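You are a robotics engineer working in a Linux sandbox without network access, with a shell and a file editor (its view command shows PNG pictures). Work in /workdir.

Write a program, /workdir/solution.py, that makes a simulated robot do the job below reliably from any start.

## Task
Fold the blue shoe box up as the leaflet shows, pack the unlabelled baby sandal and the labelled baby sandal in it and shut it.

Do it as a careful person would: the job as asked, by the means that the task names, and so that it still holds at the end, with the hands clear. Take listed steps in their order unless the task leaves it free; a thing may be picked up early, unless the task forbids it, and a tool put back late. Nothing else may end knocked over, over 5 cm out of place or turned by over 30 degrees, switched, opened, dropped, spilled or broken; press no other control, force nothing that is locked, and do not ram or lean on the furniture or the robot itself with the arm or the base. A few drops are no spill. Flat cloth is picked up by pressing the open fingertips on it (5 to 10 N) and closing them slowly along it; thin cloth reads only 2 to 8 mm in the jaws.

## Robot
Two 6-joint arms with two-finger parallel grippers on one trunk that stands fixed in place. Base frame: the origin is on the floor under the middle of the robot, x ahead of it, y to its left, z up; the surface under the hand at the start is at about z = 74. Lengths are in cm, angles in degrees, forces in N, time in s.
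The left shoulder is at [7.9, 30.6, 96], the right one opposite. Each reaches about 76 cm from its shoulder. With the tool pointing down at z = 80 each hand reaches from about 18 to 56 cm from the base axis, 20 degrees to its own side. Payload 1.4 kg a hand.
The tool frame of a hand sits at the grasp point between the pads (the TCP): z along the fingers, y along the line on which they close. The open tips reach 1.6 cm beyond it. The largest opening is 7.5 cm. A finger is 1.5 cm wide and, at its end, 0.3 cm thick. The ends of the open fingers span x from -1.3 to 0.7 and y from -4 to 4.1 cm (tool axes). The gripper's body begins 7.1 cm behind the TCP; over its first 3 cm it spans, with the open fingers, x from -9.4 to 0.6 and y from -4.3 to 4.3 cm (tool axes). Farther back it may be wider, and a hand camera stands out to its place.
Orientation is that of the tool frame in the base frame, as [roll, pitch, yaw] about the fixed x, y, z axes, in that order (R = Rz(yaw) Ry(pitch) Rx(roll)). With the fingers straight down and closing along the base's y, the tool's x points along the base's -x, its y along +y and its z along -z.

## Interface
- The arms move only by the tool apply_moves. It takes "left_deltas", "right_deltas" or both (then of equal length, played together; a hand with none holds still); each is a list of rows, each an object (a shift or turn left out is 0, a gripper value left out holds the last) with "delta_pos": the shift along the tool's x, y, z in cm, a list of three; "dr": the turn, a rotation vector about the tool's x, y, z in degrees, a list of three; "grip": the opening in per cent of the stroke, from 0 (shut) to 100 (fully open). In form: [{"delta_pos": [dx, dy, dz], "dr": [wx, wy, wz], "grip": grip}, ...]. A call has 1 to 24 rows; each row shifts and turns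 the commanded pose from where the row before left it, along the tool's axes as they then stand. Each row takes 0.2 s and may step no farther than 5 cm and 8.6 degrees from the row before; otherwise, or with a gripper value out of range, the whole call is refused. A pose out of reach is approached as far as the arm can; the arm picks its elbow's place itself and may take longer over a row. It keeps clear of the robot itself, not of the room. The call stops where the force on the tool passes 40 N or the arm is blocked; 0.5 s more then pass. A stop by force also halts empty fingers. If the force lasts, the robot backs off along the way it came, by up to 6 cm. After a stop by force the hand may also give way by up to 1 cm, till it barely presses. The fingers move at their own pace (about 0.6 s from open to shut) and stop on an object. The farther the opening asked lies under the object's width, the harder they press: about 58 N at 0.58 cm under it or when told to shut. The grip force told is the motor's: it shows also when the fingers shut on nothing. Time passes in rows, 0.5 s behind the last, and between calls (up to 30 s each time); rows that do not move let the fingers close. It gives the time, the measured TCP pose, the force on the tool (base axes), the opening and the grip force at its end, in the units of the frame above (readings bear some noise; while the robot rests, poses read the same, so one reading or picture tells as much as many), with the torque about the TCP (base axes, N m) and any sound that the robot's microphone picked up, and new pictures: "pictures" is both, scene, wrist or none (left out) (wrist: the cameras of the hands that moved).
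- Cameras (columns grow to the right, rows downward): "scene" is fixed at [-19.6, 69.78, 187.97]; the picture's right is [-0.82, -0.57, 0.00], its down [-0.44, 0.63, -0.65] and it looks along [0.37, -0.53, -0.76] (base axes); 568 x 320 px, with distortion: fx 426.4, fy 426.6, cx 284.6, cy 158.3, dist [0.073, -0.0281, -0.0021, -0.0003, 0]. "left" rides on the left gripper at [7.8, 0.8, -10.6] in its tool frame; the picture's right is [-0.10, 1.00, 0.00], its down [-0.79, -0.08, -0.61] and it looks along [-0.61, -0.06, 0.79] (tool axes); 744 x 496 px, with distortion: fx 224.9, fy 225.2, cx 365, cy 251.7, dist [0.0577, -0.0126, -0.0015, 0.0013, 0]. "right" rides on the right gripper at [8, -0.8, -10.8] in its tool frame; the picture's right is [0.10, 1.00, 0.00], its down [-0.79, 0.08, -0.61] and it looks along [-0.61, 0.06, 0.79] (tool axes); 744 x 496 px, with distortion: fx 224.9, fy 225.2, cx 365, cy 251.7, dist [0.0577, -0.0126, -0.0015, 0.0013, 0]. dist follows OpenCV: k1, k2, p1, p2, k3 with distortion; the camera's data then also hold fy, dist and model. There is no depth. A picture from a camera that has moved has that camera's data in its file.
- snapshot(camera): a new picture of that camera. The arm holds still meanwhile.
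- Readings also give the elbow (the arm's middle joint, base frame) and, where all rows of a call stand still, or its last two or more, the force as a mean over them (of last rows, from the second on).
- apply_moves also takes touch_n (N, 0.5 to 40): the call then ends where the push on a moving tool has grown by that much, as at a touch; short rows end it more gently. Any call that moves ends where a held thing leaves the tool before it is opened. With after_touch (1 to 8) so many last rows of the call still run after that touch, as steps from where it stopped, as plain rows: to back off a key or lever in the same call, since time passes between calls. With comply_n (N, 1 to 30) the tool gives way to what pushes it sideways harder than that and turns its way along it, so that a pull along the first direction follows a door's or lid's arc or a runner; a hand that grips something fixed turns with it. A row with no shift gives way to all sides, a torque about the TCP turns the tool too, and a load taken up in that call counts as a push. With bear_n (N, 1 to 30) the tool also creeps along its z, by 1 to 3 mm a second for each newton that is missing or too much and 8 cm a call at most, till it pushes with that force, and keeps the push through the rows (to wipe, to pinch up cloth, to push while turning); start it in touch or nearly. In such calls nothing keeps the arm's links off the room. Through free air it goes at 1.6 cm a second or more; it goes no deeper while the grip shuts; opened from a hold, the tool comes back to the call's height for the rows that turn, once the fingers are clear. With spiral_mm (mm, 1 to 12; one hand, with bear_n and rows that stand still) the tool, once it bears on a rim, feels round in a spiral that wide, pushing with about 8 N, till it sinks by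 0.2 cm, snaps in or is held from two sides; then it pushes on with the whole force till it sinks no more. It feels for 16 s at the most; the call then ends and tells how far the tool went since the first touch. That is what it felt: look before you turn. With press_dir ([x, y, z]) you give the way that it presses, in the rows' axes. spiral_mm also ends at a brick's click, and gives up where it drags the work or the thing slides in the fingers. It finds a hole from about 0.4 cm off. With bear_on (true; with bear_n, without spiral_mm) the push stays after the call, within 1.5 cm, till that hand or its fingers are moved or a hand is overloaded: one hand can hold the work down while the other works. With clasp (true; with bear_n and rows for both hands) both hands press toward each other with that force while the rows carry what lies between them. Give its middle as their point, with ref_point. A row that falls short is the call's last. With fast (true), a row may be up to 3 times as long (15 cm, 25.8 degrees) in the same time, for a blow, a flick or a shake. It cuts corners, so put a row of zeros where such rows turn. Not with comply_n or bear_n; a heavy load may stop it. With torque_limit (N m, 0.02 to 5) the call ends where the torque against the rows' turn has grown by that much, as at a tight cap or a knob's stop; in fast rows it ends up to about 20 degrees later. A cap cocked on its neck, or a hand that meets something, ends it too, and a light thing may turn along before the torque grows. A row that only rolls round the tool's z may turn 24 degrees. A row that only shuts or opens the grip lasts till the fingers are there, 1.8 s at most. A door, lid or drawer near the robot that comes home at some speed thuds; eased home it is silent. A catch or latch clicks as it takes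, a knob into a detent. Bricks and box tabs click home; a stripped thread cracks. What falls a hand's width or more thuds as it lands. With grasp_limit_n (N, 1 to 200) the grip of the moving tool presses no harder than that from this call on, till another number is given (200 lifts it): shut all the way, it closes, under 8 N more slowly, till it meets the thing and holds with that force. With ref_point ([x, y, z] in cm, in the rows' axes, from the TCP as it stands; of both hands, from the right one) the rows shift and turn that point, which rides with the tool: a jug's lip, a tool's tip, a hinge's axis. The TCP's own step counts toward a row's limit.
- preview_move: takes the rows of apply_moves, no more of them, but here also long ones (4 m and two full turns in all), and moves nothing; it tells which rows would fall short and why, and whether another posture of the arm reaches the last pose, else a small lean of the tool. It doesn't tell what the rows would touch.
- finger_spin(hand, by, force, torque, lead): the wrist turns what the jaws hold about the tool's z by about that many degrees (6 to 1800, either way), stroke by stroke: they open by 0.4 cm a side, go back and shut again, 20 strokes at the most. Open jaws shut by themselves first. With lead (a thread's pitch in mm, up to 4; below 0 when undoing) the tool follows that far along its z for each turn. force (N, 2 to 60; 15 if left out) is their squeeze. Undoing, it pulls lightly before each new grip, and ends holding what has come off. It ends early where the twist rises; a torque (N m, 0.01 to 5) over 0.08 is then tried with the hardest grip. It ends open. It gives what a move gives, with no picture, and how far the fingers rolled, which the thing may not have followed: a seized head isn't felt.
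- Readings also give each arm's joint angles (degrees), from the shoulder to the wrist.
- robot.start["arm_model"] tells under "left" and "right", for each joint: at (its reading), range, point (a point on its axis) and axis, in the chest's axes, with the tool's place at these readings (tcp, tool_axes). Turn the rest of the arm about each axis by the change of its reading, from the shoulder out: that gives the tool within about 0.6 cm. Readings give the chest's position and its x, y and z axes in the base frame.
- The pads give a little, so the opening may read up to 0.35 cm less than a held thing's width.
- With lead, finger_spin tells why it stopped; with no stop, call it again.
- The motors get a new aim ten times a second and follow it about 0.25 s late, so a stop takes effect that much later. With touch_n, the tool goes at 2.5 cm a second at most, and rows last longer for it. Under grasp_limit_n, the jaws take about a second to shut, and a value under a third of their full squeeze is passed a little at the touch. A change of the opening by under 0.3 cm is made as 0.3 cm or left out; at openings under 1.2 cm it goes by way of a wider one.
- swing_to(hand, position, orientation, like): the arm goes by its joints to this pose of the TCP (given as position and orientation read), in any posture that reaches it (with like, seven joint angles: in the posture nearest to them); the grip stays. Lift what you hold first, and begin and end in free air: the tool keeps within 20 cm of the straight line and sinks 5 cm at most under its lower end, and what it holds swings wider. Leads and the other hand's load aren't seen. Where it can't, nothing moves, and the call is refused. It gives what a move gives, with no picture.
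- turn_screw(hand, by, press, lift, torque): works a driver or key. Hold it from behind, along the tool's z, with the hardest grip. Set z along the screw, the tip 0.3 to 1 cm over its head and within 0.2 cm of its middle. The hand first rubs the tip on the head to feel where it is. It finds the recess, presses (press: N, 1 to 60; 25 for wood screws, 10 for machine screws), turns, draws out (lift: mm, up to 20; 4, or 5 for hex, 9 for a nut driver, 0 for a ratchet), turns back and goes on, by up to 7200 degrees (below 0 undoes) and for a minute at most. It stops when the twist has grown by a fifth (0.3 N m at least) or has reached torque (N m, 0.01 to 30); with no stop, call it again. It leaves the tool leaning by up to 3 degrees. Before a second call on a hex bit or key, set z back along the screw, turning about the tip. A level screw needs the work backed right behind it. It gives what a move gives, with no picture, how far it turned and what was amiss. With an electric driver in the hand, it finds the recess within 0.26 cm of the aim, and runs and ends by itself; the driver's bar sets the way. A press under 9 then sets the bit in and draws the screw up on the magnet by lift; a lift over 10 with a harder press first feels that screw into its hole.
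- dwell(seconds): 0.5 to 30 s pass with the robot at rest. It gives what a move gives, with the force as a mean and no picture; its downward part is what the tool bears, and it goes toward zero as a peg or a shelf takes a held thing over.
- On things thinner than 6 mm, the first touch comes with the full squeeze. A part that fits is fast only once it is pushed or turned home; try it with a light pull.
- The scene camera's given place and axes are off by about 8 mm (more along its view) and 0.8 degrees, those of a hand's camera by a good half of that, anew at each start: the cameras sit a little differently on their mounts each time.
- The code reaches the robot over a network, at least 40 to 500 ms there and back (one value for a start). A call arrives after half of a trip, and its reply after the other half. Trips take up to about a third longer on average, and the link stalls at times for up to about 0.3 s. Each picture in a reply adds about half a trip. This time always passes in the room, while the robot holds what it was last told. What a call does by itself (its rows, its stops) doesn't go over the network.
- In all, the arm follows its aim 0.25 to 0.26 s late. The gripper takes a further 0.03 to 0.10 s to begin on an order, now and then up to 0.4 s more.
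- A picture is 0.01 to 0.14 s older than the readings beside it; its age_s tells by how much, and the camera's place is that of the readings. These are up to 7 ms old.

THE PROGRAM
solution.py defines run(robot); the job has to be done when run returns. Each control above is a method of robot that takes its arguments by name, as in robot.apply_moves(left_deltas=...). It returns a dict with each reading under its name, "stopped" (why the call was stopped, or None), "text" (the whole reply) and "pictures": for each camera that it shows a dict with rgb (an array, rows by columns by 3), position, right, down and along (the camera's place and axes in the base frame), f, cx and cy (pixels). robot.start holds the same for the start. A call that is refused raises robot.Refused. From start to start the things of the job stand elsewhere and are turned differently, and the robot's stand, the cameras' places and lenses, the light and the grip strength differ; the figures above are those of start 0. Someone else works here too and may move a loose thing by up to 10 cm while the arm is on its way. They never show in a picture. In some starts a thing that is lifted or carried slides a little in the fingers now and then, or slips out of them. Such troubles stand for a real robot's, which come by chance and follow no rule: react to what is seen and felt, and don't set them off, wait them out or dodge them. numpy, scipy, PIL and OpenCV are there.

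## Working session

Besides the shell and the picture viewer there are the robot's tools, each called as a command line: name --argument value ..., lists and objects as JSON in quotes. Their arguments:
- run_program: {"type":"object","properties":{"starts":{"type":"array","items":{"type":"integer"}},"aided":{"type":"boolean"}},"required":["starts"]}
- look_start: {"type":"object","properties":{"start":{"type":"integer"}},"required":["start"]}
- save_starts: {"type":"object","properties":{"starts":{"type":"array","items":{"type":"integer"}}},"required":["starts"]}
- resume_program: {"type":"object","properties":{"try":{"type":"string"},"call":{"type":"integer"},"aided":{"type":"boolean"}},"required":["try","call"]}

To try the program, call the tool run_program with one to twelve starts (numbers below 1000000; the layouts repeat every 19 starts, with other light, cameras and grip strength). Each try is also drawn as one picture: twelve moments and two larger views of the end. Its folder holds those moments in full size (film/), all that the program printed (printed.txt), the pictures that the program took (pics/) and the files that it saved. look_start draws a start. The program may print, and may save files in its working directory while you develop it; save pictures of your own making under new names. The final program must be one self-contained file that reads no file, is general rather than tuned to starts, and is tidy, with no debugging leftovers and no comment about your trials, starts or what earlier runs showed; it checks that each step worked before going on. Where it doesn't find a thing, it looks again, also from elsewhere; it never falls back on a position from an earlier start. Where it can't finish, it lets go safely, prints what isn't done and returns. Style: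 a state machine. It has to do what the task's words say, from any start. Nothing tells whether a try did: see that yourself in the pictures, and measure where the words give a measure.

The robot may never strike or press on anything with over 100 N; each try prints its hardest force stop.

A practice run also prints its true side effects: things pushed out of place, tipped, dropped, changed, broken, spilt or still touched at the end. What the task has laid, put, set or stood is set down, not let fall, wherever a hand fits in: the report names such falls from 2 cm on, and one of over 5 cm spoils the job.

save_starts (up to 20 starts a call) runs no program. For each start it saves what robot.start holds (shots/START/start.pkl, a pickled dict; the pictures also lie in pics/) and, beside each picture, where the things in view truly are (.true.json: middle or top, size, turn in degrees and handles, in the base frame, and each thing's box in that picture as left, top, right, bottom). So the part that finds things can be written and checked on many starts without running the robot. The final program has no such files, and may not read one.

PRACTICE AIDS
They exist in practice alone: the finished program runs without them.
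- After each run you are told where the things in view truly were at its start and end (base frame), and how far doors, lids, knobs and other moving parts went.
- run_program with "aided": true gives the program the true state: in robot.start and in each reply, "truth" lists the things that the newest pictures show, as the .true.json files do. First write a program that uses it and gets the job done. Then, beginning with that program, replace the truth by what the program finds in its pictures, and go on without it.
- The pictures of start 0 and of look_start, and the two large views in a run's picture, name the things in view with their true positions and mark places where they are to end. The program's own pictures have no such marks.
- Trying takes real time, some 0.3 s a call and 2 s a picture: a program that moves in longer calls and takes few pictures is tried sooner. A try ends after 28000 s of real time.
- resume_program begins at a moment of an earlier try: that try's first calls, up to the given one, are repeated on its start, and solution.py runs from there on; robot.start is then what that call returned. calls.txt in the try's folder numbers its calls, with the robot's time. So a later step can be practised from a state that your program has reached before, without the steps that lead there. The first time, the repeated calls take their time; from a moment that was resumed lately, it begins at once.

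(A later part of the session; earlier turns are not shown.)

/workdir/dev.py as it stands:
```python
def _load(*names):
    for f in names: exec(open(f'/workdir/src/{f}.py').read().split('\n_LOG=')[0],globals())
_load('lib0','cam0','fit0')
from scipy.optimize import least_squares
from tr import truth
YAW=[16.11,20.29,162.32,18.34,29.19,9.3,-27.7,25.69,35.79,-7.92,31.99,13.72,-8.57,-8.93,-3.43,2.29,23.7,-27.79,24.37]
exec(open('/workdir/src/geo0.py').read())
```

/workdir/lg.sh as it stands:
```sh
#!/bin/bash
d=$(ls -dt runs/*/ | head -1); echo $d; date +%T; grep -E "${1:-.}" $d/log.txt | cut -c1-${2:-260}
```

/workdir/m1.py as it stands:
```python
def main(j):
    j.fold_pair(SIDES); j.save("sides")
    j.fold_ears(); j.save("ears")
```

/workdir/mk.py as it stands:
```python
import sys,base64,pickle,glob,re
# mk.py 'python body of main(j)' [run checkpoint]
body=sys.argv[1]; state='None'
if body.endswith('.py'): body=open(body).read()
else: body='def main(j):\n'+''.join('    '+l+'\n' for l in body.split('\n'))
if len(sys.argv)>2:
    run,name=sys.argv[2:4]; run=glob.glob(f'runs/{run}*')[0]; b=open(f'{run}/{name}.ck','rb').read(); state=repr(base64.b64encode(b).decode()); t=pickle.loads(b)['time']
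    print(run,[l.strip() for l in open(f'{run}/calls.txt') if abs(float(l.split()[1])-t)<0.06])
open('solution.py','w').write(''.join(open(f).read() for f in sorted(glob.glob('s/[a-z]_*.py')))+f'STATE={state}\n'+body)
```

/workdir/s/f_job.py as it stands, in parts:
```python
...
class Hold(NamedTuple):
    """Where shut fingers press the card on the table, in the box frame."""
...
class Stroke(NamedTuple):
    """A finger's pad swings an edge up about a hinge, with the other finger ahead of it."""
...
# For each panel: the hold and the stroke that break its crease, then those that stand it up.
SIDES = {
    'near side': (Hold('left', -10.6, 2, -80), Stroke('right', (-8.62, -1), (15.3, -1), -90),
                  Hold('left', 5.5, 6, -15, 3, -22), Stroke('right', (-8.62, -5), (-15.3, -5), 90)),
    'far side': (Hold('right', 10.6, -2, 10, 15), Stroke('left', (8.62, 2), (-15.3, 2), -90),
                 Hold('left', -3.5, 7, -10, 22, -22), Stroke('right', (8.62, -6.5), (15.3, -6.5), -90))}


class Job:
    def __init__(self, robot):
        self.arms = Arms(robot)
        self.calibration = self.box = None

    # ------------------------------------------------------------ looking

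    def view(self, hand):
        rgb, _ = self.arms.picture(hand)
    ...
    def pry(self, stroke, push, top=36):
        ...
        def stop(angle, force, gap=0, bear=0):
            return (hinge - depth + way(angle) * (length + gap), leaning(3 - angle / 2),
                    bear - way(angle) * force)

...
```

```bash
cd /workdir; python3 - <<'E'
s=open('s/f_job.py').read()
a=s.index('SIDES = {'); b=s.index('class Job')
s=s[:a]+'''SIDES = {
    'near side': (Hold('left', -10.8, 1, -85, 5, 8), Stroke('right', (-8.6, -3), (15.3, -3), 90, 10),
                  Hold('left', 4, 5, -15, 0, -20), Stroke('right', (-8.6, -4), (-15.3, -4), 90, 15)),
    'far side': (Hold('right', 10.8, 1, 38, 12, 20), Stroke('left', (8.6, 5), (-15.3, 5), -90, 22),
                 Hold('left', -4, 7, 15, 8, -20), Stroke('right', (8.6, -4), (15.3, -4), 90, 15))}


'''+s[b:]
s=s.replace("leaning(3 - angle / 2)","leaning(3 - angle / 4)")
open('s/f_job.py','w').write(s)
E
python3 mk.py m1.py 024 placed; python3 dry.py 15 2>&1 | head -30
```

```text
runs/024_start15 ['25 54.0 s apply_moves']
dry ok 90 calls 206 s
```

resume_program --try "024_start15" --call 25 --aided true

```text
start 15: the program ran to its end; ended at 106 s after 26 calls; force stops 0; side effects: bx box right side is still touched; bx box left side is still touched; picture: runs/033_start15/film.png
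truly, at the start (base frame, cm): blue shoe box middle [36.0, -11.9, 74.1], turned 2.0 degrees; unlabelled baby sandal middle [31.0, 37.4, 76.6], turned -78.0 degrees; blue shoe box inside top [36.0, -11.7, 74.2], turned 2.0 degrees; labelled baby sandal middle [30.4, -47.1, 76.6], turned 114.0 degrees; folded child t-shirt middle [35.1, 60.8, 79.1], turned -90.0 degrees; blue shoe box lid flap middle [34.5, 23.9, 74.1], turned to 0.0 degrees (shut 90.0, open 0.0); folded child t-shirt middle [35.3, 61.5, 77.1], turned -89.0 degrees; folded child t-shirt middle [34.1, 60.9, 75.0], turned -91.0 degrees; tape dispenser middle [-7.0, -73.0, 99.6], turned -160.0 degrees; blue shoe box lid middle [35.0, 12.5, 74.1], turned to -0.0 degrees (shut 90.0, open 0.0); blue shoe box left lid wing middle [24.1, 12.4, 74.1], turned to -0.0 degrees (shut 90.0, open 0.0); blue shoe box inner wall middle [36.8, -31.4, 74.1], turned to -0.0 degrees (shut 90.0, open 0.0); blue shoe box left front ear middle [24.5, -24.1, 74.1], turned to -0.0 degrees (shut 90.0, open 0.0); blue shoe box wall top middle [36.6, -27.9, 74.1], turned to -0.0 degrees (shut 90.0, open 0.0); blue shoe box right lid wing middle [45.8, 13.3, 74.1], turned to 0.0 degrees (shut 90.0, open 0.0); blue shoe box front wall middle [36.5, -24.3, 74.1], turned to -0.0 degrees (shut 90.0, open 0.0)
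truly, at the end (base frame, cm): blue shoe box middle [38.0, -12.4, 75.4], turned 1.0 degrees; unlabelled baby sandal middle [31.0, 37.4, 76.6], turned -78.0 degrees; blue shoe box inside top [38.0, -12.3, 75.5], turned 1.0 degrees; labelled baby sandal middle [30.4, -47.1, 76.6], turned 114.0 degrees; blue shoe box right side middle [49.8, -12.2, 74.1], turned to 8.6 degrees (shut 90.0, open 0.0); blue shoe box left side middle [26.9, -12.7, 78.8], turned to 31.5 degrees (shut 90.0, open 0.0); blue shoe box left back ear middle [26.7, -1.0, 78.8], turned to 0.2 degrees (shut 90.0, open 0.0); blue shoe box right back ear middle [49.6, -0.5, 74.1], turned to 0.1 degrees (shut 90.0, open 0.0); blue shoe box right front ear middle [50.1, -23.9, 74.1], turned to 0.2 degrees (shut 90.0, open 0.0); blue shoe box back wall middle [37.7, 0.0, 75.6], turned to 2.7 degrees (shut 90.0, open 0.0); blue shoe box front wall middle [38.3, -24.8, 75.4], turned to 0.3 degrees (shut 90.0, open 0.0); blue shoe box left front ear middle [27.2, -24.4, 78.8], turned to 0.1 degrees (shut 90.0, open 0.0); blue shoe box wall top middle [38.3, -28.4, 75.4], turned to 0.2 degrees (shut 90.0, open 0.0); blue shoe box left lid wing middle [26.8, 12.1, 77.9], turned to 1.3 degrees (shut 90.0, open 0.0); blue shoe box lid middle [37.6, 11.9, 76.2], turned to 0.4 degrees (shut 90.0, open 0.0); blue shoe box inner wall middle [38.4, -32.0, 75.5], turned to -0.0 degrees (shut 90.0, open 0.0)
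truly, parts that move: blue shoe box lid flap turns from 90 (shut) to 0 (open) degrees: 0 at the start, 0 to 0.1 on the way, 0.1 at the end; blue shoe box lid turns from 90 (shut) to 0 (open) degrees: -0 at the start, -0 to 4.4 on the way, 0.4 at the end; blue shoe box left lid wing turns from 90 (shut) to 0 (open) degrees: -0 at the start, -0 to 3.8 on the way, 1.3 at the end; blue shoe box inner wall turns from 90 (shut) to 0 (open) degrees: -0 at the start, -0 to -0 on the way, -0 at the end; blue shoe box left front ear turns from 90 (shut) to 0 (open) degrees: -0 at the start, -0 to 0.1 on the way, 0.1 at the end; blue shoe box wall top turns from 90 (shut) to 0 (open) degrees: -0 at the start, -0 to 0.2 on the way, 0.2 at the end; blue shoe box right lid wing turns from 90 (shut) to 0 (open) degrees: 0 at the start, 0 to 0.1 on the way, 0.1 at the end; blue shoe box front wall turns from 90 (shut) to 0 (open) degrees: -0 at the start, -0 to 0.5 on the way, 0.3 at the end
```

```bash
cd /workdir; ./lg.sh . 170 | head -60
```

```text
runs/033_start15/
02:05:48
look 3 r 57.6 (185, 0.42) off (0.2 -1.8 -0.9) box (38.2 -12.7 1.6) err (0.3 -0.3 0.6)  | dA 
!! STOP 60.6 None ['row 9 (row 9: the arm would meet the other arm; short by 1.0 cm and 2.0 degrees)']
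## pushed 0.16 68.1 tip (15.0 -3.2 0.1) lag (-6.7 -0.8 -2.4) w 7.48 (37.9 -12.4 1.0 0.0) 
## pried 70.1 tip (14.8 -3.2 3.2) lag (-5.7 -0.6 -1.2) w 7.5 (37.8 -12.4 1.0 7.0) NS=7 BW=2 FS=4
## pried 72.8 tip (10.7 -3.2 13.5) lag (-5.4 -0.7 -2.0) w 7.5 (36.6 -12.5 1.0 32.0) L=4 NW=4 NS=32 BW=10 FS=10
## broken 81.8 (37.9 -12.4 1.0 0.0) L=4 NS=9
!! STOP 82.8 None ['row 1 (row 1: the arm would meet the other arm; short by 3.3 cm and 0.0 degrees)']
look 4 l 88.9 (142, 0.41) off (-0.2 0.7 0.7) box (37.5 -12.8 1.5) err (-0.4 -0.4 0.5)  | dA 
## pushed -0.05 99.1 tip (-15.1 5.6 0.2) lag (3.9 -0.5 -0.3) w 7.5 (37.9 -12.4 1.0 0.0) NS=10
## pried 101.1 tip (-14.1 5.5 3.7) lag (3.4 -1.1 0.6) w 7.5 (37.9 -12.4 1.0 3.0) NS=29 FS=4
!! STOP 102.5 None ['row 3 (row 3: the arm would meet the other arm; short by 0.8 cm and 1.0 degrees)']
## pried 102.5 tip (-13.4 5.5 5.9) lag (0.0 0.0 0.0) w 7.5 (38.0 -12.4 1.0 9.0) NS=31 BW=3 FS=9
!! STOP 106.3 None ['row 1 (row 1: the arm would meet the other arm; short by 4.2 cm and 1.0 degrees)']
!! EXC self.robot.apply_moves(**{k: v[i:i + 24] for k, v in rows.items()},
              ~~~~~~~~~~~~~~~~~~~~~~^^^^^^^^^^^^^^^^^^^^^^^^^^^^^^^^^^^^^^^^^^^^^
                                     **options))
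                                     ^^^^^^^^^^
  File "solution.py", line 991, in call
    return s.absorb(getattr(s.r, name)(**k))
           ~~~~~~~~^^^^^^^^^^^^^^^^^^^^^^^^^
  File "solution.py", line 984, in absorb
    if s.__dict__.get('stops', 0) > 3: raise RuntimeError('too many stops')
                                       ^^^^^^^^^^^^^^^^^^^^^^^^^^^^^^^^^^^^
RuntimeError: too many stops
```

```bash
cd /workdir && ls && wc -l s/*.py && cat s/a_math.py s/b_arms.py
```

```text
cal.pkl
dev.py
dry.py
h2.py
hopt.py
kin_fit.py
lg.sh
m1.py
m2.py
mk.py
mont.py
pics
runs
s
shots
solution.py
src
start0
t.py
t2.py
t3.py
t4.py
t5.py
t6.py
tr.py
v
  155 s/a_math.py
  151 s/b_arms.py
  145 s/c_model.py
  193 s/d_fit.py
  322 s/f_job.py
   93 s/z_dev.py
 1059 total
"""Folds the blue shoe box up, packs the two baby sandals in it and shuts it.

Lengths are in cm, angles in degrees, forces in N. The box frame lies in the middle of
the base, with y toward the lid and x toward the side that is farther from the robot.
"""
from typing import NamedTuple

import cv2
import numpy as np
from scipy.optimize import least_squares
from scipy.spatial.transform import Rotation


class Trouble(Exception):
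    """A step did not work."""


# ---------------------------------------------------------------- vectors and turns

def vec(*parts):
    return np.array(parts, float)


def unit(v):
    return np.asarray(v, float) / np.linalg.norm(v)


def cos_sin(angle):
    return np.cos(np.radians(angle)), np.sin(np.radians(angle))


def rot_x(angle):
    c, s = cos_sin(angle)
    return np.array([[1, 0, 0], [0, c, -s], [0, s, c]])


def rot_y(angle):
    c, s = cos_sin(angle)
    return np.array([[c, 0, s], [0, 1, 0], [-s, 0, c]])


def rot_z(angle):
    c, s = cos_sin(angle)
    return np.array([[c, -s, 0], [s, c, 0], [0, 0, 1]])


def from_rotvec(turn):
    return cv2.Rodrigues(np.radians(turn))[0]


def to_rotvec(R):
    return np.degrees(Rotation.from_matrix(R).as_rotvec())


def bearing(v):
    return np.degrees(np.arctan2(v[1], v[0]))


def wrap(angle, period=360):
    return (angle + period / 2) % period - period / 2


def sweep(first, last, step):
    """Evenly spaced values from first to last, at most one step apart."""
    return np.linspace(first, last, int(abs(last - first) / step) + 2)


UP = vec(0, 0, 1)
DOWN = np.diag([-1.0, 1.0, -1.0])


def facing(heading, tilt=0, lean=0):
    """Tool pointing down with its body toward the heading and its camera opposite.

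    A tilt takes the fingertips toward the heading, a lean to the left of it.
    """
    return rot_z(heading) @ rot_y(-tilt) @ rot_x(lean) @ DOWN


# ---------------------------------------------------------------- arm kinematics

SIDE = {'left': 1, 'right': -1}
OTHER = {'left': 'right', 'right': 'left'}
UPPER_ARM, FOREARM, WRIST_LINK = 26.4, vec(24.5, 0, 6), 7.4
FOREARM_RISE = np.degrees(np.arctan2(FOREARM[2], FOREARM[0]))
WRIST_TO_TCP = vec(4.4, 0, 16.63)
JOINT_MIN = vec(-148, -88, FOREARM_RISE + 12, -88, -88, -118)
JOINT_MAX = vec(148, 118, 175, 88, 88, 118)
JOINT_STIFFNESS = vec(80, 80, 80, 10, 10, 10)  # N m per radian
TIP = vec(0, 0, 1.6)


def shoulder(hand):
    return vec(6, 30 * SIDE[hand], 96)


def forward(hand, q):
    """TCP position and tool axes at the joint angles q."""
    R = rot_z(q[0])
    p = shoulder(hand) + 2 * R[:, 0]
    R = R @ rot_y(q[1])
    p = p + UPPER_ARM * R[:, 2]
    R = R @ rot_y(q[2] - 90)
    p = p + R @ FOREARM
    R = R @ rot_y(q[3] - 90)
    p = p - WRIST_LINK * R[:, 2]
    R = R @ rot_x(q[4]) @ rot_z(q[5]) @ DOWN
    return p + R @ WRIST_TO_TCP, R


def inverse(hand, p, R):
    """Joint angles for a TCP pose; a pose out of reach gives a straight elbow."""
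    wrist = p - R @ WRIST_TO_TCP - shoulder(hand)
    swing = bearing(wrist)
    M = rot_z(-swing) @ R @ DOWN
    pitch = bearing((M[2, 2], M[0, 2]))
    c, s = cos_sin(pitch)
    out, up = np.hypot(*wrist[:2]) - 2 + WRIST_LINK * s, wrist[2] + WRIST_LINK * c
    fore = np.linalg.norm(FOREARM)
    cosine = (out ** 2 + up ** 2 - UPPER_ARM ** 2 - fore ** 2) / (2 * UPPER_ARM * fore)
    bend = np.degrees(np.arccos(np.clip(cosine, -1, 1)))
    c, s = cos_sin(bend)
    lift = bearing((up, out)) - bearing((UPPER_ARM + fore * c, fore * s))
    elbow = bend + FOREARM_RISE
    return vec(swing, lift, elbow, pitch + 180 - lift - elbow,
               np.degrees(np.arcsin(np.clip(-M[1, 2], -1, 1))), bearing((M[1, 1], M[1, 0])))


def joint_margin(q):
    return min((q - JOINT_MIN).min(), (JOINT_MAX - q).min())


def joint_give(hand, q, point, force):
    """How far the soft joints yield when this tool point exerts the force."""
    def place(angles):
        p, R = forward(hand, angles)
        return (p + R @ point) / 100
    jacobian = np.array([place(q + 1e-3 * e) - place(q) for e in np.eye(6)]) / np.radians(1e-3)
    return np.degrees(jacobian @ force / JOINT_STIFFNESS)


def within_reach(hand, p, R, point=TIP, margin=8):
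    """The tool axes, tilted away from the shoulder as far as the arm needs to get there."""
    axis = unit(np.cross(p - shoulder(hand), UP))
    for tilt in range(0, 50, 2):
        tilted = from_rotvec(axis * tilt) @ R
        if inverse(hand, p - tilted @ point, tilted)[2] > JOINT_MIN[2] + margin:
            break
    return tilted


def outward(hand, p):
    """The heading that needs no roll of the wrist at p."""
    return bearing(p - shoulder(hand))


# ---------------------------------------------------------------- moving the arms

FLIP = np.diag([1.0, -1.0, 1.0])


def read_pose(reply, hand):
    turn = Rotation.from_euler('xyz', reply[hand + '_orientation'], degrees=True)
    return vec(*reply[hand + '_position']), turn.as_matrix()


def euler(R):
    return Rotation.from_matrix(R).as_euler('xyz', degrees=True).tolist()


def blend(a, b, part):
    """The pose that lies this part of the way from a to b."""
    return a[0] + (b[0] - a[0]) * part, a[1] @ from_rotvec(to_rotvec(a[1].T @ b[1]) * part)


def rows_between(a, b, step=4.8, turn=8.4):
    return int(max(np.linalg.norm(b[0] - a[0]) / step,
                   np.linalg.norm(to_rotvec(a[1].T @ b[1])) / turn)) + 1


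class Arms:
    """Moves the hands in true poses, which differ from the readings by joint offsets.

    With `mirrored` set, left and right change places in all that goes in or out.
    """

    def __init__(self, robot):
        self.robot, self.mirrored = robot, False
        self.offset = {hand: np.zeros(6) for hand in SIDE}
        self.shift = {hand: np.zeros(3) for hand in SIDE}
        self.take(robot.start)
        self.sent = dict(self.read)

    def real(self, hand):
        return OTHER[hand] if self.mirrored else hand

    def reflect(self, pose):
        return (FLIP @ pose[0], FLIP @ pose[1] @ FLIP) if self.mirrored else pose

    def take(self, reply):
        self.reply = reply
        self.read = {h: self.reflect(read_pose(reply, self.real(h))) for h in SIDE}
        self.width = {h: reply[self.real(h) + '_width'] for h in SIDE}

    def joints(self, hand):
        return inverse(hand, *self.read[hand])

    def true_pose(self, hand, pose):
        p, R = forward(hand, inverse(hand, *pose) + self.offset[hand])
        return p + self.shift[hand], R

    def at(self, hand, point=TIP):
        p, R = self.true_pose(hand, self.read[hand])
        return p + R @ point

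    def axes(self, hand):
        return self.true_pose(hand, self.read[hand])[1]

    def order(self, hand, point, p, R, force=None):
        """The pose to ask for so that the tool point rests at p and exerts the force."""
        q = inverse(hand, p - R @ point - self.shift[hand], R)
        if force is not None:
            q = q + joint_give(hand, q, point, force)
        q = q - self.offset[hand]
        if joint_margin(q) < 0:
            raise Trouble('the %s hand cannot reach %s' % (self.real(hand), p.round()))
        return forward(hand, q)

    def swing(self, hand, p, R):
        pose = self.order(hand, TIP, p, R)
        p, R = self.reflect(pose)
        self.take(self.robot.swing_to(hand=self.real(hand), position=p.tolist(),
                                      orientation=euler(R)))
        self.sent[hand] = pose

    def play(self, paths, grip=None, rest=0, **options):
        """Sends the hands through equally long lists of poses; grip is an opening in cm."""
        poses = {hand: [self.sent[hand]] for hand in paths}
        for goals in zip(*paths.values()):
            legs = {hand: (poses[hand][-1], goal) for hand, goal in zip(paths, goals)}
            count = max(rows_between(*leg) for leg in legs.values())
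            for hand, leg in legs.items():
                poses[hand] += [blend(*leg, (i + 1) / count) for i in range(count)]
        rows = {}
        for hand, chain in poses.items():
            chain = [self.reflect(pose) for pose in chain + chain[-1:] * rest]
            steps = [{'delta_pos': (a[1].T @ (b[0] - a[0])).tolist(),
                      'dr': to_rotvec(a[1].T @ b[1]).tolist()} for a, b in zip(chain, chain[1:])]
            if grip is not None:
                steps[0]['grip'] = min(grip / 7.5, 1) * 100
            rows[self.real(hand) + '_deltas'] = steps
        for i in range(0, len(steps), 24):
            self.take(self.robot.apply_moves(**{k: v[i:i + 24] for k, v in rows.items()},
                                             **options))
            if self.reply['stopped'] or any('reach' in key for key in self.reply):
                self.sent.update({hand: self.read[hand] for hand in paths})
                return False
        self.sent.update({hand: chain[-1] for hand, chain in poses.items()})
        return True

    def follow(self, hand, stops, point=TIP, **options):
        """Takes a tool point through stops of (place, axes) or (place, axes, force)."""
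        return self.play({hand: [self.order(hand, point, *stop) for stop in stops]}, **options)

    def line(self, hand, p, R, point=TIP, force=None, step=3.0, **options):
        start, goal = self.sent[hand], self.order(hand, point, p, R, force)
        count = rows_between(start, goal, step, 7)
        return self.play({hand: [blend(start, goal, (i + 1) / count) for i in range(count)]},
                         **options)

    def travel(self, hand, p, R, point=TIP, height=0, **options):
        """Goes to p by the joints, with the fingertips at least this high on the way."""
        start, goal = self.sent[hand], self.order(hand, point, p, R)
        marks = [inverse(hand, *start)]
        for pose in (start, goal):
            tip = pose[0] + pose[1] @ TIP
            if tip[2] < height:
                tip[2] = height
                lifted = within_reach(hand, tip, pose[1], margin=2)
                marks.append(inverse(hand, tip - lifted @ TIP, lifted))
        marks.append(inverse(hand, *goal))
        path = []
        for a, b in zip(marks, marks[1:]):
            count = max(rows_between(forward(hand, a), forward(hand, b), 4.3, 7.5),
                        int(abs(b - a).max() / 8) + 1)
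            path += [forward(hand, a + (b - a) * (i + 1) / count) for i in range(count)]
        return self.play({hand: path}, **options)

    def jaws(self, hand, opening, **options):
        return self.play({hand: [self.sent[hand]]}, grip=opening, rest=2, **options)

    def wait(self, seconds):
        self.take(self.robot.dwell(seconds=seconds))

    def picture(self, name):
        """A new picture of a hand's camera or of the scene, with its camera."""
        real = self.real(name) if name in SIDE else name
        shot = self.robot.snapshot(camera=real)['pictures'][real]
        return self.seen(shot)

    def seen(self, shot):
        camera = Camera.of(shot)
        if self.mirrored:
            return np.ascontiguousarray(shot['rgb'][:, ::-1]), camera.mirrored()
        return shot['rgb'], camera
```

```bash
cd /workdir && cat s/f_job.py s/z_dev.py m1.py
```

```text
# ---------------------------------------------------------------- the job

HOME = {hand: vec(30, 40 * side, 92) for hand, side in SIDE.items()}
WORK_PLACE = vec(37.5, -12.5, 0)
FINGER = 0.3  # thickness of a fingertip


class Hold(NamedTuple):
    """Where shut fingers press the card on the table, in the box frame."""
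    hand: str
    x: float
    y: float
    heading: float
    tilt: float = 0
    lean: float = 0


class Stroke(NamedTuple):
    """A finger's pad swings an edge up about a hinge, with the other finger ahead of it."""
    hand: str
    hinge: tuple
    edge: tuple
    heading: float
    tilt: float = 0

    @property
    def length(self):
        return np.linalg.norm(vec(*self.edge) - self.hinge)

    @property
    def out(self):
        return vec(*(vec(*self.edge) - self.hinge), 0) / self.length

    @property
    def side(self):
        return np.sign(self.out @ rot_z(self.heading)[:, 1])

    def pad(self, opening=7.5):
        return TIP + vec(0.6, self.side * opening / 2, 0)


# For each panel: the hold and the stroke that break its crease, then those that stand it up.
SIDES = {
    'near side': (Hold('left', -10.8, 1, -85, 5, 8), Stroke('right', (-8.6, -3), (15.3, -3), 90, 10),
                  Hold('left', 4, 5, -15, 0, -20), Stroke('right', (-8.6, -4), (-15.3, -4), 90, 15)),
    'far side': (Hold('right', 10.8, 1, 38, 12, 20), Stroke('left', (8.6, 5), (-15.3, 5), -90, 22),
                 Hold('left', -4, 7, 15, 8, -20), Stroke('right', (8.6, -4), (15.3, -4), 90, 15))}


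class Job:
    def __init__(self, robot):
        self.arms = Arms(robot)
        self.calibration = self.box = None

    # ------------------------------------------------------------ looking

    def view(self, hand):
        rgb, _ = self.arms.picture(hand)
        return rgb, self.calibration.camera(hand, self.arms.joints(hand))

    def survey(self):
        """Calibrates both arms on the flat blank."""
        arms, calibration = self.arms, self.calibration
        x, y, yaw = calibration.places[-1]
        blank = Box(x, y, yaw, calibration.table)
        for hand in SIDE:
            for along, height, tilt, roll in ((8, 19, 5, 0), (8, 12, 20, 60), (0, 10, 10, -60),
                                              (16, 10, 0, 10)):
                p = blank.at(0, along, height)
                away = rot_z(outward(hand, p))[:, 0]
                R = facing(outward(hand, p), tilt) @ rot_z(-roll)
                p = p + 7 * away
                while p[0] > 54 or joint_margin(inverse(hand, p - R @ TIP, R)) < 7:
                    p = p - away
                arms.travel(hand, p, R, grip=7.5, rest=2)
                calibration.add_view(hand, arms.joints(hand), arms.picture(hand)[0])
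            self.go_home(hand)
        calibration.solve()
        arms.offset = {hand: calibration.errors[hand][:6] for hand in SIDE}
        self.box = Box(*calibration.places[-1], calibration.table)

    def look(self, hand, hinges=()):
        """Updates the box's place, and the angles of these hinges, from a new picture."""
        box = self.box
        rgb, camera = self.view(hand)
        before = camera.within(box.origin, box.axes)
        swing = np.r_[np.radians(np.cross(UP, before.p)), UP] * 4
        spread = np.diag(vec(1.5, 1.5, 0.3, 0.5, 0.5, 0.1) ** 2) + np.outer(swing, swing)
        fit = Fit(rgb, before, box.angles, spread, {name: 2 for name in HINGES if box.angles[name]},
                  (20, 14, 8, 5, 3, 3))
        if fit.count < 40 or fit.error > 1.1:
            return False
        tip = self.arms.at(hand)
        local = fit.camera.p + fit.camera.R @ camera.R.T @ (tip - camera.p)
        box.yaw -= fit.change[5]
        box.origin[:2] = (tip - box.axes @ local)[:2]
        box.angles = fit.angles
        return fit

    # ------------------------------------------------------------ moving about

    def level(self, height):
        return self.box.origin[2] + height

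    def go_home(self, hand):
        self.arms.travel(hand, HOME[hand], DOWN, height=88)

    def pose(self, hand, p, heading, tilt=0, lean=0):
        """Tool axes with a heading in the box frame, tilted further where the reach needs it."""
        return within_reach(hand, p, facing(self.box.yaw + heading, tilt, lean))

    def hover(self, hand, x, y, z, heading, tilt=0, lean=0, **options):
        p = self.box.at(x, y, z)
        self.arms.travel(hand, p, self.pose(hand, p, heading, tilt, lean), height=self.level(9),
                         **options)

    def hold(self, hold, force=22):
        arms, hand, p = self.arms, hold.hand, self.box.at(hold.x, hold.y, CARD)
        R = self.pose(hand, p, *hold[3:])
        arms.travel(hand, p - 4 * R[:, 2], R, height=self.level(9), grip=0)
        arms.follow(hand, [(p - 2 * R[:, 2], R), (p, R), (p, R, -2 * UP), (p, R, -force / 2 * UP),
                           (p, R, -force * UP)], rest=2)
        self.held = hand, p, R

    def release(self):
        hand, p, R = self.held
        self.arms.follow(hand, [(p, R, -4 * UP), (p, R), (p + 2 * UP, R), (p + 5 * UP, R)])

    def slide(self, goal):
        """Drags the flat blank to a place with the fingertips of both hands."""
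        arms, box = self.arms, self.box
        spots = {'left': vec(-3, 22, CARD), 'right': vec(-3, -12, CARD)}
        start = np.r_[box.origin[:2], box.yaw]

        def stop(hand, part, force=None):
            x, y, yaw = start + (goal - start) * part
            p = vec(x, y, box.origin[2]) + rot_z(yaw) @ spots[hand]
            return p, within_reach(hand, p, facing(outward(hand, p) / 2, 10), margin=14), force

        for hand in SIDE:
            p, R, _ = stop(hand, 0)
            arms.travel(hand, p + 3 * UP, R, height=self.level(9), grip=0)
        ways = {hand: stop(hand, 1)[0] - stop(hand, 0)[0] for hand in SIDE}
        pulls = {hand: 3 * way / max(np.linalg.norm(way), 1) for hand, way in ways.items()}
        parts = sweep(0, 1, 1.2 / max(*map(np.linalg.norm, ways.values()), 1))
        plan = [(0, 0, 0), (0, 3, 0), (0, 5, 0), (0, 5, 0)] + [(part, 5, 1) for part in parts]
        arms.play({hand: [arms.order(hand, TIP, *stop(hand, part, pull * pulls[hand] - press * UP))
                          for part, press, pull in plan] for hand in SIDE}, rest=2)
        for hand in SIDE:
            self.note('slid', hand)
        lifts = {hand: (arms.at(hand), arms.axes(hand)) for hand in SIDE}
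        arms.play({hand: [arms.order(hand, TIP, p, R, -3 * UP)]
                   + [arms.order(hand, TIP, p + z * UP, R) for z in (0, 1.5, 4, 8, 11)]
                   for hand, (p, R) in lifts.items()}, rest=2)
        near, far = lifts['right'][0], lifts['left'][0]
        box.yaw = bearing(far - near) - 90
        box.origin[:2] = (near - box.axes @ spots['right'])[:2]

    def place_blank(self):
        for _ in range(6):
            self.look('right')
            miss = np.r_[self.box.origin[:2], self.box.yaw] - WORK_PLACE
            if np.all(abs(miss) < (0.7, 1.2, 2)):
                return
            self.slide(WORK_PLACE)
        raise Trouble('the blank does not slide to where it can be folded')

    # ------------------------------------------------------------ folding

    def arc(self, stroke):
        """The point on the hinge, the way from it at any angle, and the tool axes at any lean."""
        box, out = self.box, self.box.axes @ stroke.out
        return (box.at(*stroke.hinge, CARD), lambda angle: vec(*cos_sin(angle)) @ [out, UP],
                lambda back: facing(box.yaw + stroke.heading, stroke.tilt, -stroke.side * back))

    def look_at(self, stroke, hinges):
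        hinge, way, leaning = self.arc(stroke)
        above = hinge + way(0) * (stroke.length - 3) + 11 * UP
        self.arms.travel(stroke.hand, above, within_reach(stroke.hand, above, leaning(0)),
                         height=self.level(9), grip=7.5, rest=2)
        self.look(stroke.hand, hinges)

    def touch_down(self, stroke, R):
        """Sets the finger on the table beside the edge; gives its depth and the force to bear."""
        arms, hand, pad = self.arms, stroke.hand, stroke.pad()
        hinge, way, _ = self.arc(stroke)
        start = hinge + way(0) * (stroke.length + 1)
        arms.travel(hand, start + 4 * UP, R, pad)
        arms.follow(hand, [(start + 1.5 * UP, R), (start, R), (start, R, -6 * UP)], pad, rest=2)
        sunk = (start - arms.at(hand, pad))[2]
        return UP * min(sunk, 0.9), UP * (-3.5 if sunk < 0.9 else 0)

    def pry(self, stroke, push, top=36):
        """Carries an edge up on a finger by friction and back; tells whether it stayed on."""
        arms, hand, pad, length = self.arms, stroke.hand, stroke.pad(), stroke.length
        hinge, way, leaning = self.arc(stroke)
        depth, bear = self.touch_down(stroke, leaning(3))

        def stop(angle, force, gap=0, bear=0):
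            return (hinge - depth + way(angle) * (length + gap), leaning(3 - angle / 4),
                    bear - way(angle) * force)

        arms.follow(hand, [stop(0, force, gap, bear) for gap, force in
                           ((1, 0), (0.4, 1.5), (0, 3), (0, 4.5), (0, 4.5), (0, push))], pad, rest=1)
        self.note('pushed %.2f' % depth[2], hand, pad)
        for angles in ((0, 1, 2, 4, 6, 9), sweep(12, top, 3)):
            arms.follow(hand, [stop(a, push) for a in angles], pad)
            self.note('pried', hand, pad)
            carried = np.linalg.norm(arms.at(hand, pad) + depth - hinge) > length - 2.5
            if not carried:
                arms.follow(hand, [stop(angles[-1], 0)], pad)
                break
        else:
            arms.wait(2)
            arms.follow(hand, [stop(a, push * (0.5 + a / top / 2)) for a in sweep(top - 3, 4, 4)]
                        + [stop(3, 1.5), stop(3, 0, 1.5)], pad)
        arms.line(hand, arms.at(hand) + 8 * UP, leaning(0))
        return carried

    def break_crease(self, name, hold, stroke):
        """Holds a panel down and lifts the rest of the blank, so that the panel stays ajar."""
        for attempt in range(6):
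            self.look_at(stroke, [name])
            self.hold(hold)
            carried = self.pry(stroke, 6.5 + attempt % 3)
            self.release()
            self.note('broken')
            if carried:
                return
        raise Trouble('the %s cannot be lifted off the table' % name)

    def crease(self, stroke, first):
        """Gets under a panel that is ajar and folds it far over, so that it stays upright."""
        arms, hand, length = self.arms, stroke.hand, stroke.length
        hinge, way, leaning = self.arc(stroke)
        R = leaning(5)
        depth, _ = self.touch_down(stroke, R)

        def place(angle):
            if angle > 90:
                return hinge + way(angle) * (length - 2.2)
            return hinge - depth + way(angle) * length - UP * min(2.2, angle / 22 + 0.6)

        def stop(angle):
            if angle > 90:
                return place(angle), R, way(angle + 90) * 2.5
            return place(angle), R, -way(0) * np.interp(angle, (9, 18, 40, 70), (3, 6.5, 6.5, 2.5))

        middle = max(first + 10, 55)
        arms.follow(hand, [(place(9) + way(0) * 1.2, R), (place(first) + way(0) * 0.5, R)]
                    + [stop(a) for a in sweep(first, middle, 5)], stroke.pad())
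        self.note('half', hand, stroke.pad())
        pad = stroke.pad(3)
        arms.follow(hand, [stop(a) for a in sweep(middle + 5, 140, 9)], pad, grip=3)
        arms.wait(4)
        self.note('creased', hand, pad)
        arms.follow(hand, [(place(a), R) for a in (125, 110, 95, 80, 66)]
                    + [(place(66) + UP * z, R) for z in (2, 5)], pad)

    def stand_up(self, name, hold, stroke):
        """Folds a panel that is ajar till it stays upright."""
        self.look_at(stroke, [name])
        self.hold(hold)
        for _ in range(5):
            self.crease(stroke, max(self.box.angles[name], 9))
            self.look_at(stroke, [name])
            if self.box.angles[name] > 68:
                self.release()
                return
        raise Trouble('the %s does not stay up' % name)

    def fold_pair(self, panels):
        for name, plan in panels.items():
            self.break_crease(name, *plan[:2])
            self.spread()
        for name, plan in panels.items():
            self.stand_up(name, *plan[2:])
            self.spread()

    def spread(self):
        """Takes each hand up and out to its own side."""
        for hand, side in SIDE.items():
            p = self.arms.at(hand)
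            p = vec(np.clip(p[0], 32, 42), p[1] + 12 * side, self.level(15))
            self.arms.travel(hand, p, facing(0), height=self.level(10))

    def turn_ear(self, name):
        """Pinches an ear from above and turns it far in about its upright hinge."""
        arms, box, panel = self.arms, self.box, PANELS[name]
        side, sx, sy = panel.parent, *np.sign(panel.hinge[:2])

        def grip(angle, lean, height=4.3):
            p, R = box.on_panel(name, sx * (8.62 + height), sy * 12.5, {name: angle, side: lean})
            return p, facing(bearing(R @ panel.out * -sx))

        for _ in range(4):
            first = max(box.angles[name], 20)
            p, R = grip(first, 90)
            arms.travel('right', p + 6 * UP, R, height=self.level(10), grip=4, rest=2)
            self.look('right', [name])
            if box.angles[name] > 65:
                return
            first = max(box.angles[name], 20)
            p, R = grip(box.angles[name], box.angles[side], 5.5)[0] - 1.2 * UP, grip(first, 90)[1]
            arms.follow('right', [(p + 4 * UP, R), (p + 2 * UP, R), (p, R)], rest=1)
            arms.follow('right', [grip(first, 88)], grip=0, rest=3)
            self.note('pinched', 'right')
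            arms.follow('right', [grip(a, 88) for a in sweep(first, 136, 8)])
            arms.wait(4)
            self.note('turned', 'right')
            arms.follow('right', [grip(a, 88) for a in sweep(130, 85, 8)])
            p, R = grip(85, 85)
            arms.follow('right', [(p, R), (p, R), (p + 2 * UP, R), (p + 5 * UP, R)], grip=4)
            box.angles[name] = 78
        raise Trouble('the %s does not stay in' % name)

    def fold_ears(self):
        self.hold(Hold('left', 0, 26, -15, 10, -20), 12)
        for name in ('near front ear', 'far front ear', 'far back ear', 'near back ear'):
            self.turn_ear(name)
        self.release()

# ---------------------------------------------------------------- development only
import pickle, base64, sys, traceback
np.set_printoptions(precision=1, suppress=True, linewidth=170)
_LOG = open('log.txt', 'w')
def log(*a):
    _LOG.write(' '.join(str(x) for x in a) + '\n'); _LOG.flush()
def fmt(v): return '(' + ' '.join('%.1f' % x for x in v) + ')'
def short(k): return ''.join(w[0] for w in k.split()).upper() if k not in ('far wing', 'flap') else {'far wing': 'FWi', 'flap': 'FL'}[k]
def fang(A): return ' '.join('%s=%.0f' % (short(k), v) for k, v in A.items() if abs(v) > 1.9)
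class Spy:
    def __init__(s, robot):
        s.r = robot; s.start = robot.start; s.Refused = robot.Refused; s.things = {}; s.n = 0; s.pics = 0; s.absorb(robot.start)
    def absorb(s, r):
        s.last = r
        for t in r.get('truth', []): s.things[t['name']] = t
        if r.get('stopped') or any('reach' in k for k in r): log('!! STOP', r['time'], r['stopped'], [str(r[k])[-120:] for k in r if 'reach' in k]); s.stops = getattr(s, '__dict__').get('stops', 0) + 1
        if s.__dict__.get('stops', 0) > 3: raise RuntimeError('too many stops')
        for k in r:
            if 'sound' in k or 'heard' in k: log('!! SOUND', r['time'], k, r[k])
        return r
    def __getattr__(s, name):
        def call(**k):
            s.n += 1
            return s.absorb(getattr(s.r, name)(**k))
        return call
class Dev(Job):
    use_truth = True
    def true_angles(s):
        A = {}
        for n, t in s.arms.robot.things.items():
            if 'now' in t and 'shoe box' in n:
                n = n.replace('blue shoe box ', '').replace('lid ', '')
                a, b = ('far', 'near') if s.arms.mirrored else ('near', 'far')
                A[n.replace('left', a).replace('right', b)] = t['now']
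        return A
    def true_box(s):
        b = s.arms.robot.things.get('blue shoe box')
        if b is None: return None
        x, y, z = b['centre']
        return vec(x, -y, wrap(180 - b['yaw']), b['tilt']) if s.arms.mirrored else vec(x, y, b['yaw'], b['tilt'])
    def note(s, tag, hand=None, point=TIP):
        a = s.arms; t = s.true_box(); o = ['##', tag, a.reply['time']]
        if hand:
            p, R = a.true_pose(hand, a.sent[hand])
            o += ['tip', fmt(s.box.local(a.at(hand, point))), 'lag', fmt(s.box.axes.T @ (p + R @ point - a.at(hand, point))), 'w', a.width[hand]]
        log(*o, '' if t is None else fmt(t), fang(s.true_angles()))
    def view(s, hand):
        rgb, camera = Job.view(s, hand)
        if not DRY:
            s.k = getattr(s, 'k', 0) + 1
            pickle.dump(dict(hand=hand, rgb=rgb, cam=camera.__dict__, box=s.box and dict(s.box.__dict__), true=s.true_box(), angles=s.true_angles(), things=s.arms.robot.things,
                             pose={h: (s.arms.at(h, 0 * TIP), s.arms.axes(h), s.arms.width[h]) for h in SIDE}, hinges=getattr(s, 'asked', ()), time=s.arms.reply['time']), open('view%03d.pkl' % s.k, 'wb'))
        return rgb, camera
    def look(s, hand, hinges=()):
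        s.asked = hinges
        if DRY:
            for n in hinges: s.box.angles[n] = DRY(s, n)
            return True
        if s.use_truth:
            s.arms.picture('scene') if s.scene else None
            s.box.angles.update({k: v if abs(v) > 1 else 0 for k, v in s.true_angles().items()})
        fit = Job.look(s, hand, hinges); t = s.true_box(); T = s.true_angles()
        log('look', s.k, hand[0], s.arms.reply['time'], fit and (int(fit.count), round(float(fit.error), 2)), 'off', fit and fmt(fit.change[2:5]), 'box', fmt([*s.box.origin[:2], s.box.yaw]), '' if t is None else 'err ' + fmt(np.r_[s.box.origin[:2], s.box.yaw] - t[:3]),
            fang({k: v for k, v in s.box.angles.items() if k in hinges}), '| dA', fang({k: s.box.angles[k] - T[k] for k in T}))
        if s.use_truth: s.box.angles.update({k: v if abs(v) > 1 else 0 for k, v in T.items()})
        return fit
    scene = False
    def save(s, name):
        if DRY: return
        c = dict(s.calibration.__dict__, brightest=None, views=None, mounts={h: m.__dict__ for h, m in s.calibration.mounts.items()})
        rest = {k: v for k, v in s.__dict__.items() if k not in ('arms', 'calibration', 'box')}
        pickle.dump(dict(arms={k: v for k, v in s.arms.__dict__.items() if k in ('mirrored', 'offset', 'shift', 'sent')}, cal=c, box=s.box.__dict__, rest=rest, things=s.arms.robot.things, time=s.arms.reply['time']), open(name + '.ck', 'wb'))
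        log('CHECKPOINT', name, s.arms.reply['time'])
    def load(s, d):
        s.arms.__dict__.update(d['arms']); s.arms.take(s.arms.robot.start); s.__dict__.update(d['rest'])
        s.arms.robot.things = {**d['things'], **s.arms.robot.things}
        s.calibration = Calibration.__new__(Calibration); s.calibration.__dict__.update(d['cal'])
        s.calibration.mounts = {h: Camera(**m) for h, m in d['cal']['mounts'].items()}
        s.box = Box(0, 0, 0, 74); s.box.__dict__.update(d['box'])
    def truth_start(s):
        s.calibration = Calibration(s.arms); s.calibration.places.append(s.true_box()[:3])
        for h in SIDE: s.arms.swing(h, HOME[h], DOWN)
        if DRY: s.box = Box(*s.true_box()[:3], 74); return
        s.survey(); log('calib', len(s.calibration.views), s.calibration.errors, s.calibration.table, s.calibration.places)
DRY = None
def run(robot):
    j = Dev(Spy(robot)); globals()['JOB'] = j
    if STATE: j.load(pickle.loads(base64.b64decode(STATE)))
    try: main(j)
    except Exception:
        log('!! EXC', traceback.format_exc()[-600:])
        if DRY: raise
def main(j):
    j.fold_pair(SIDES); j.save("sides")
    j.fold_ears(); j.save("ears")
```

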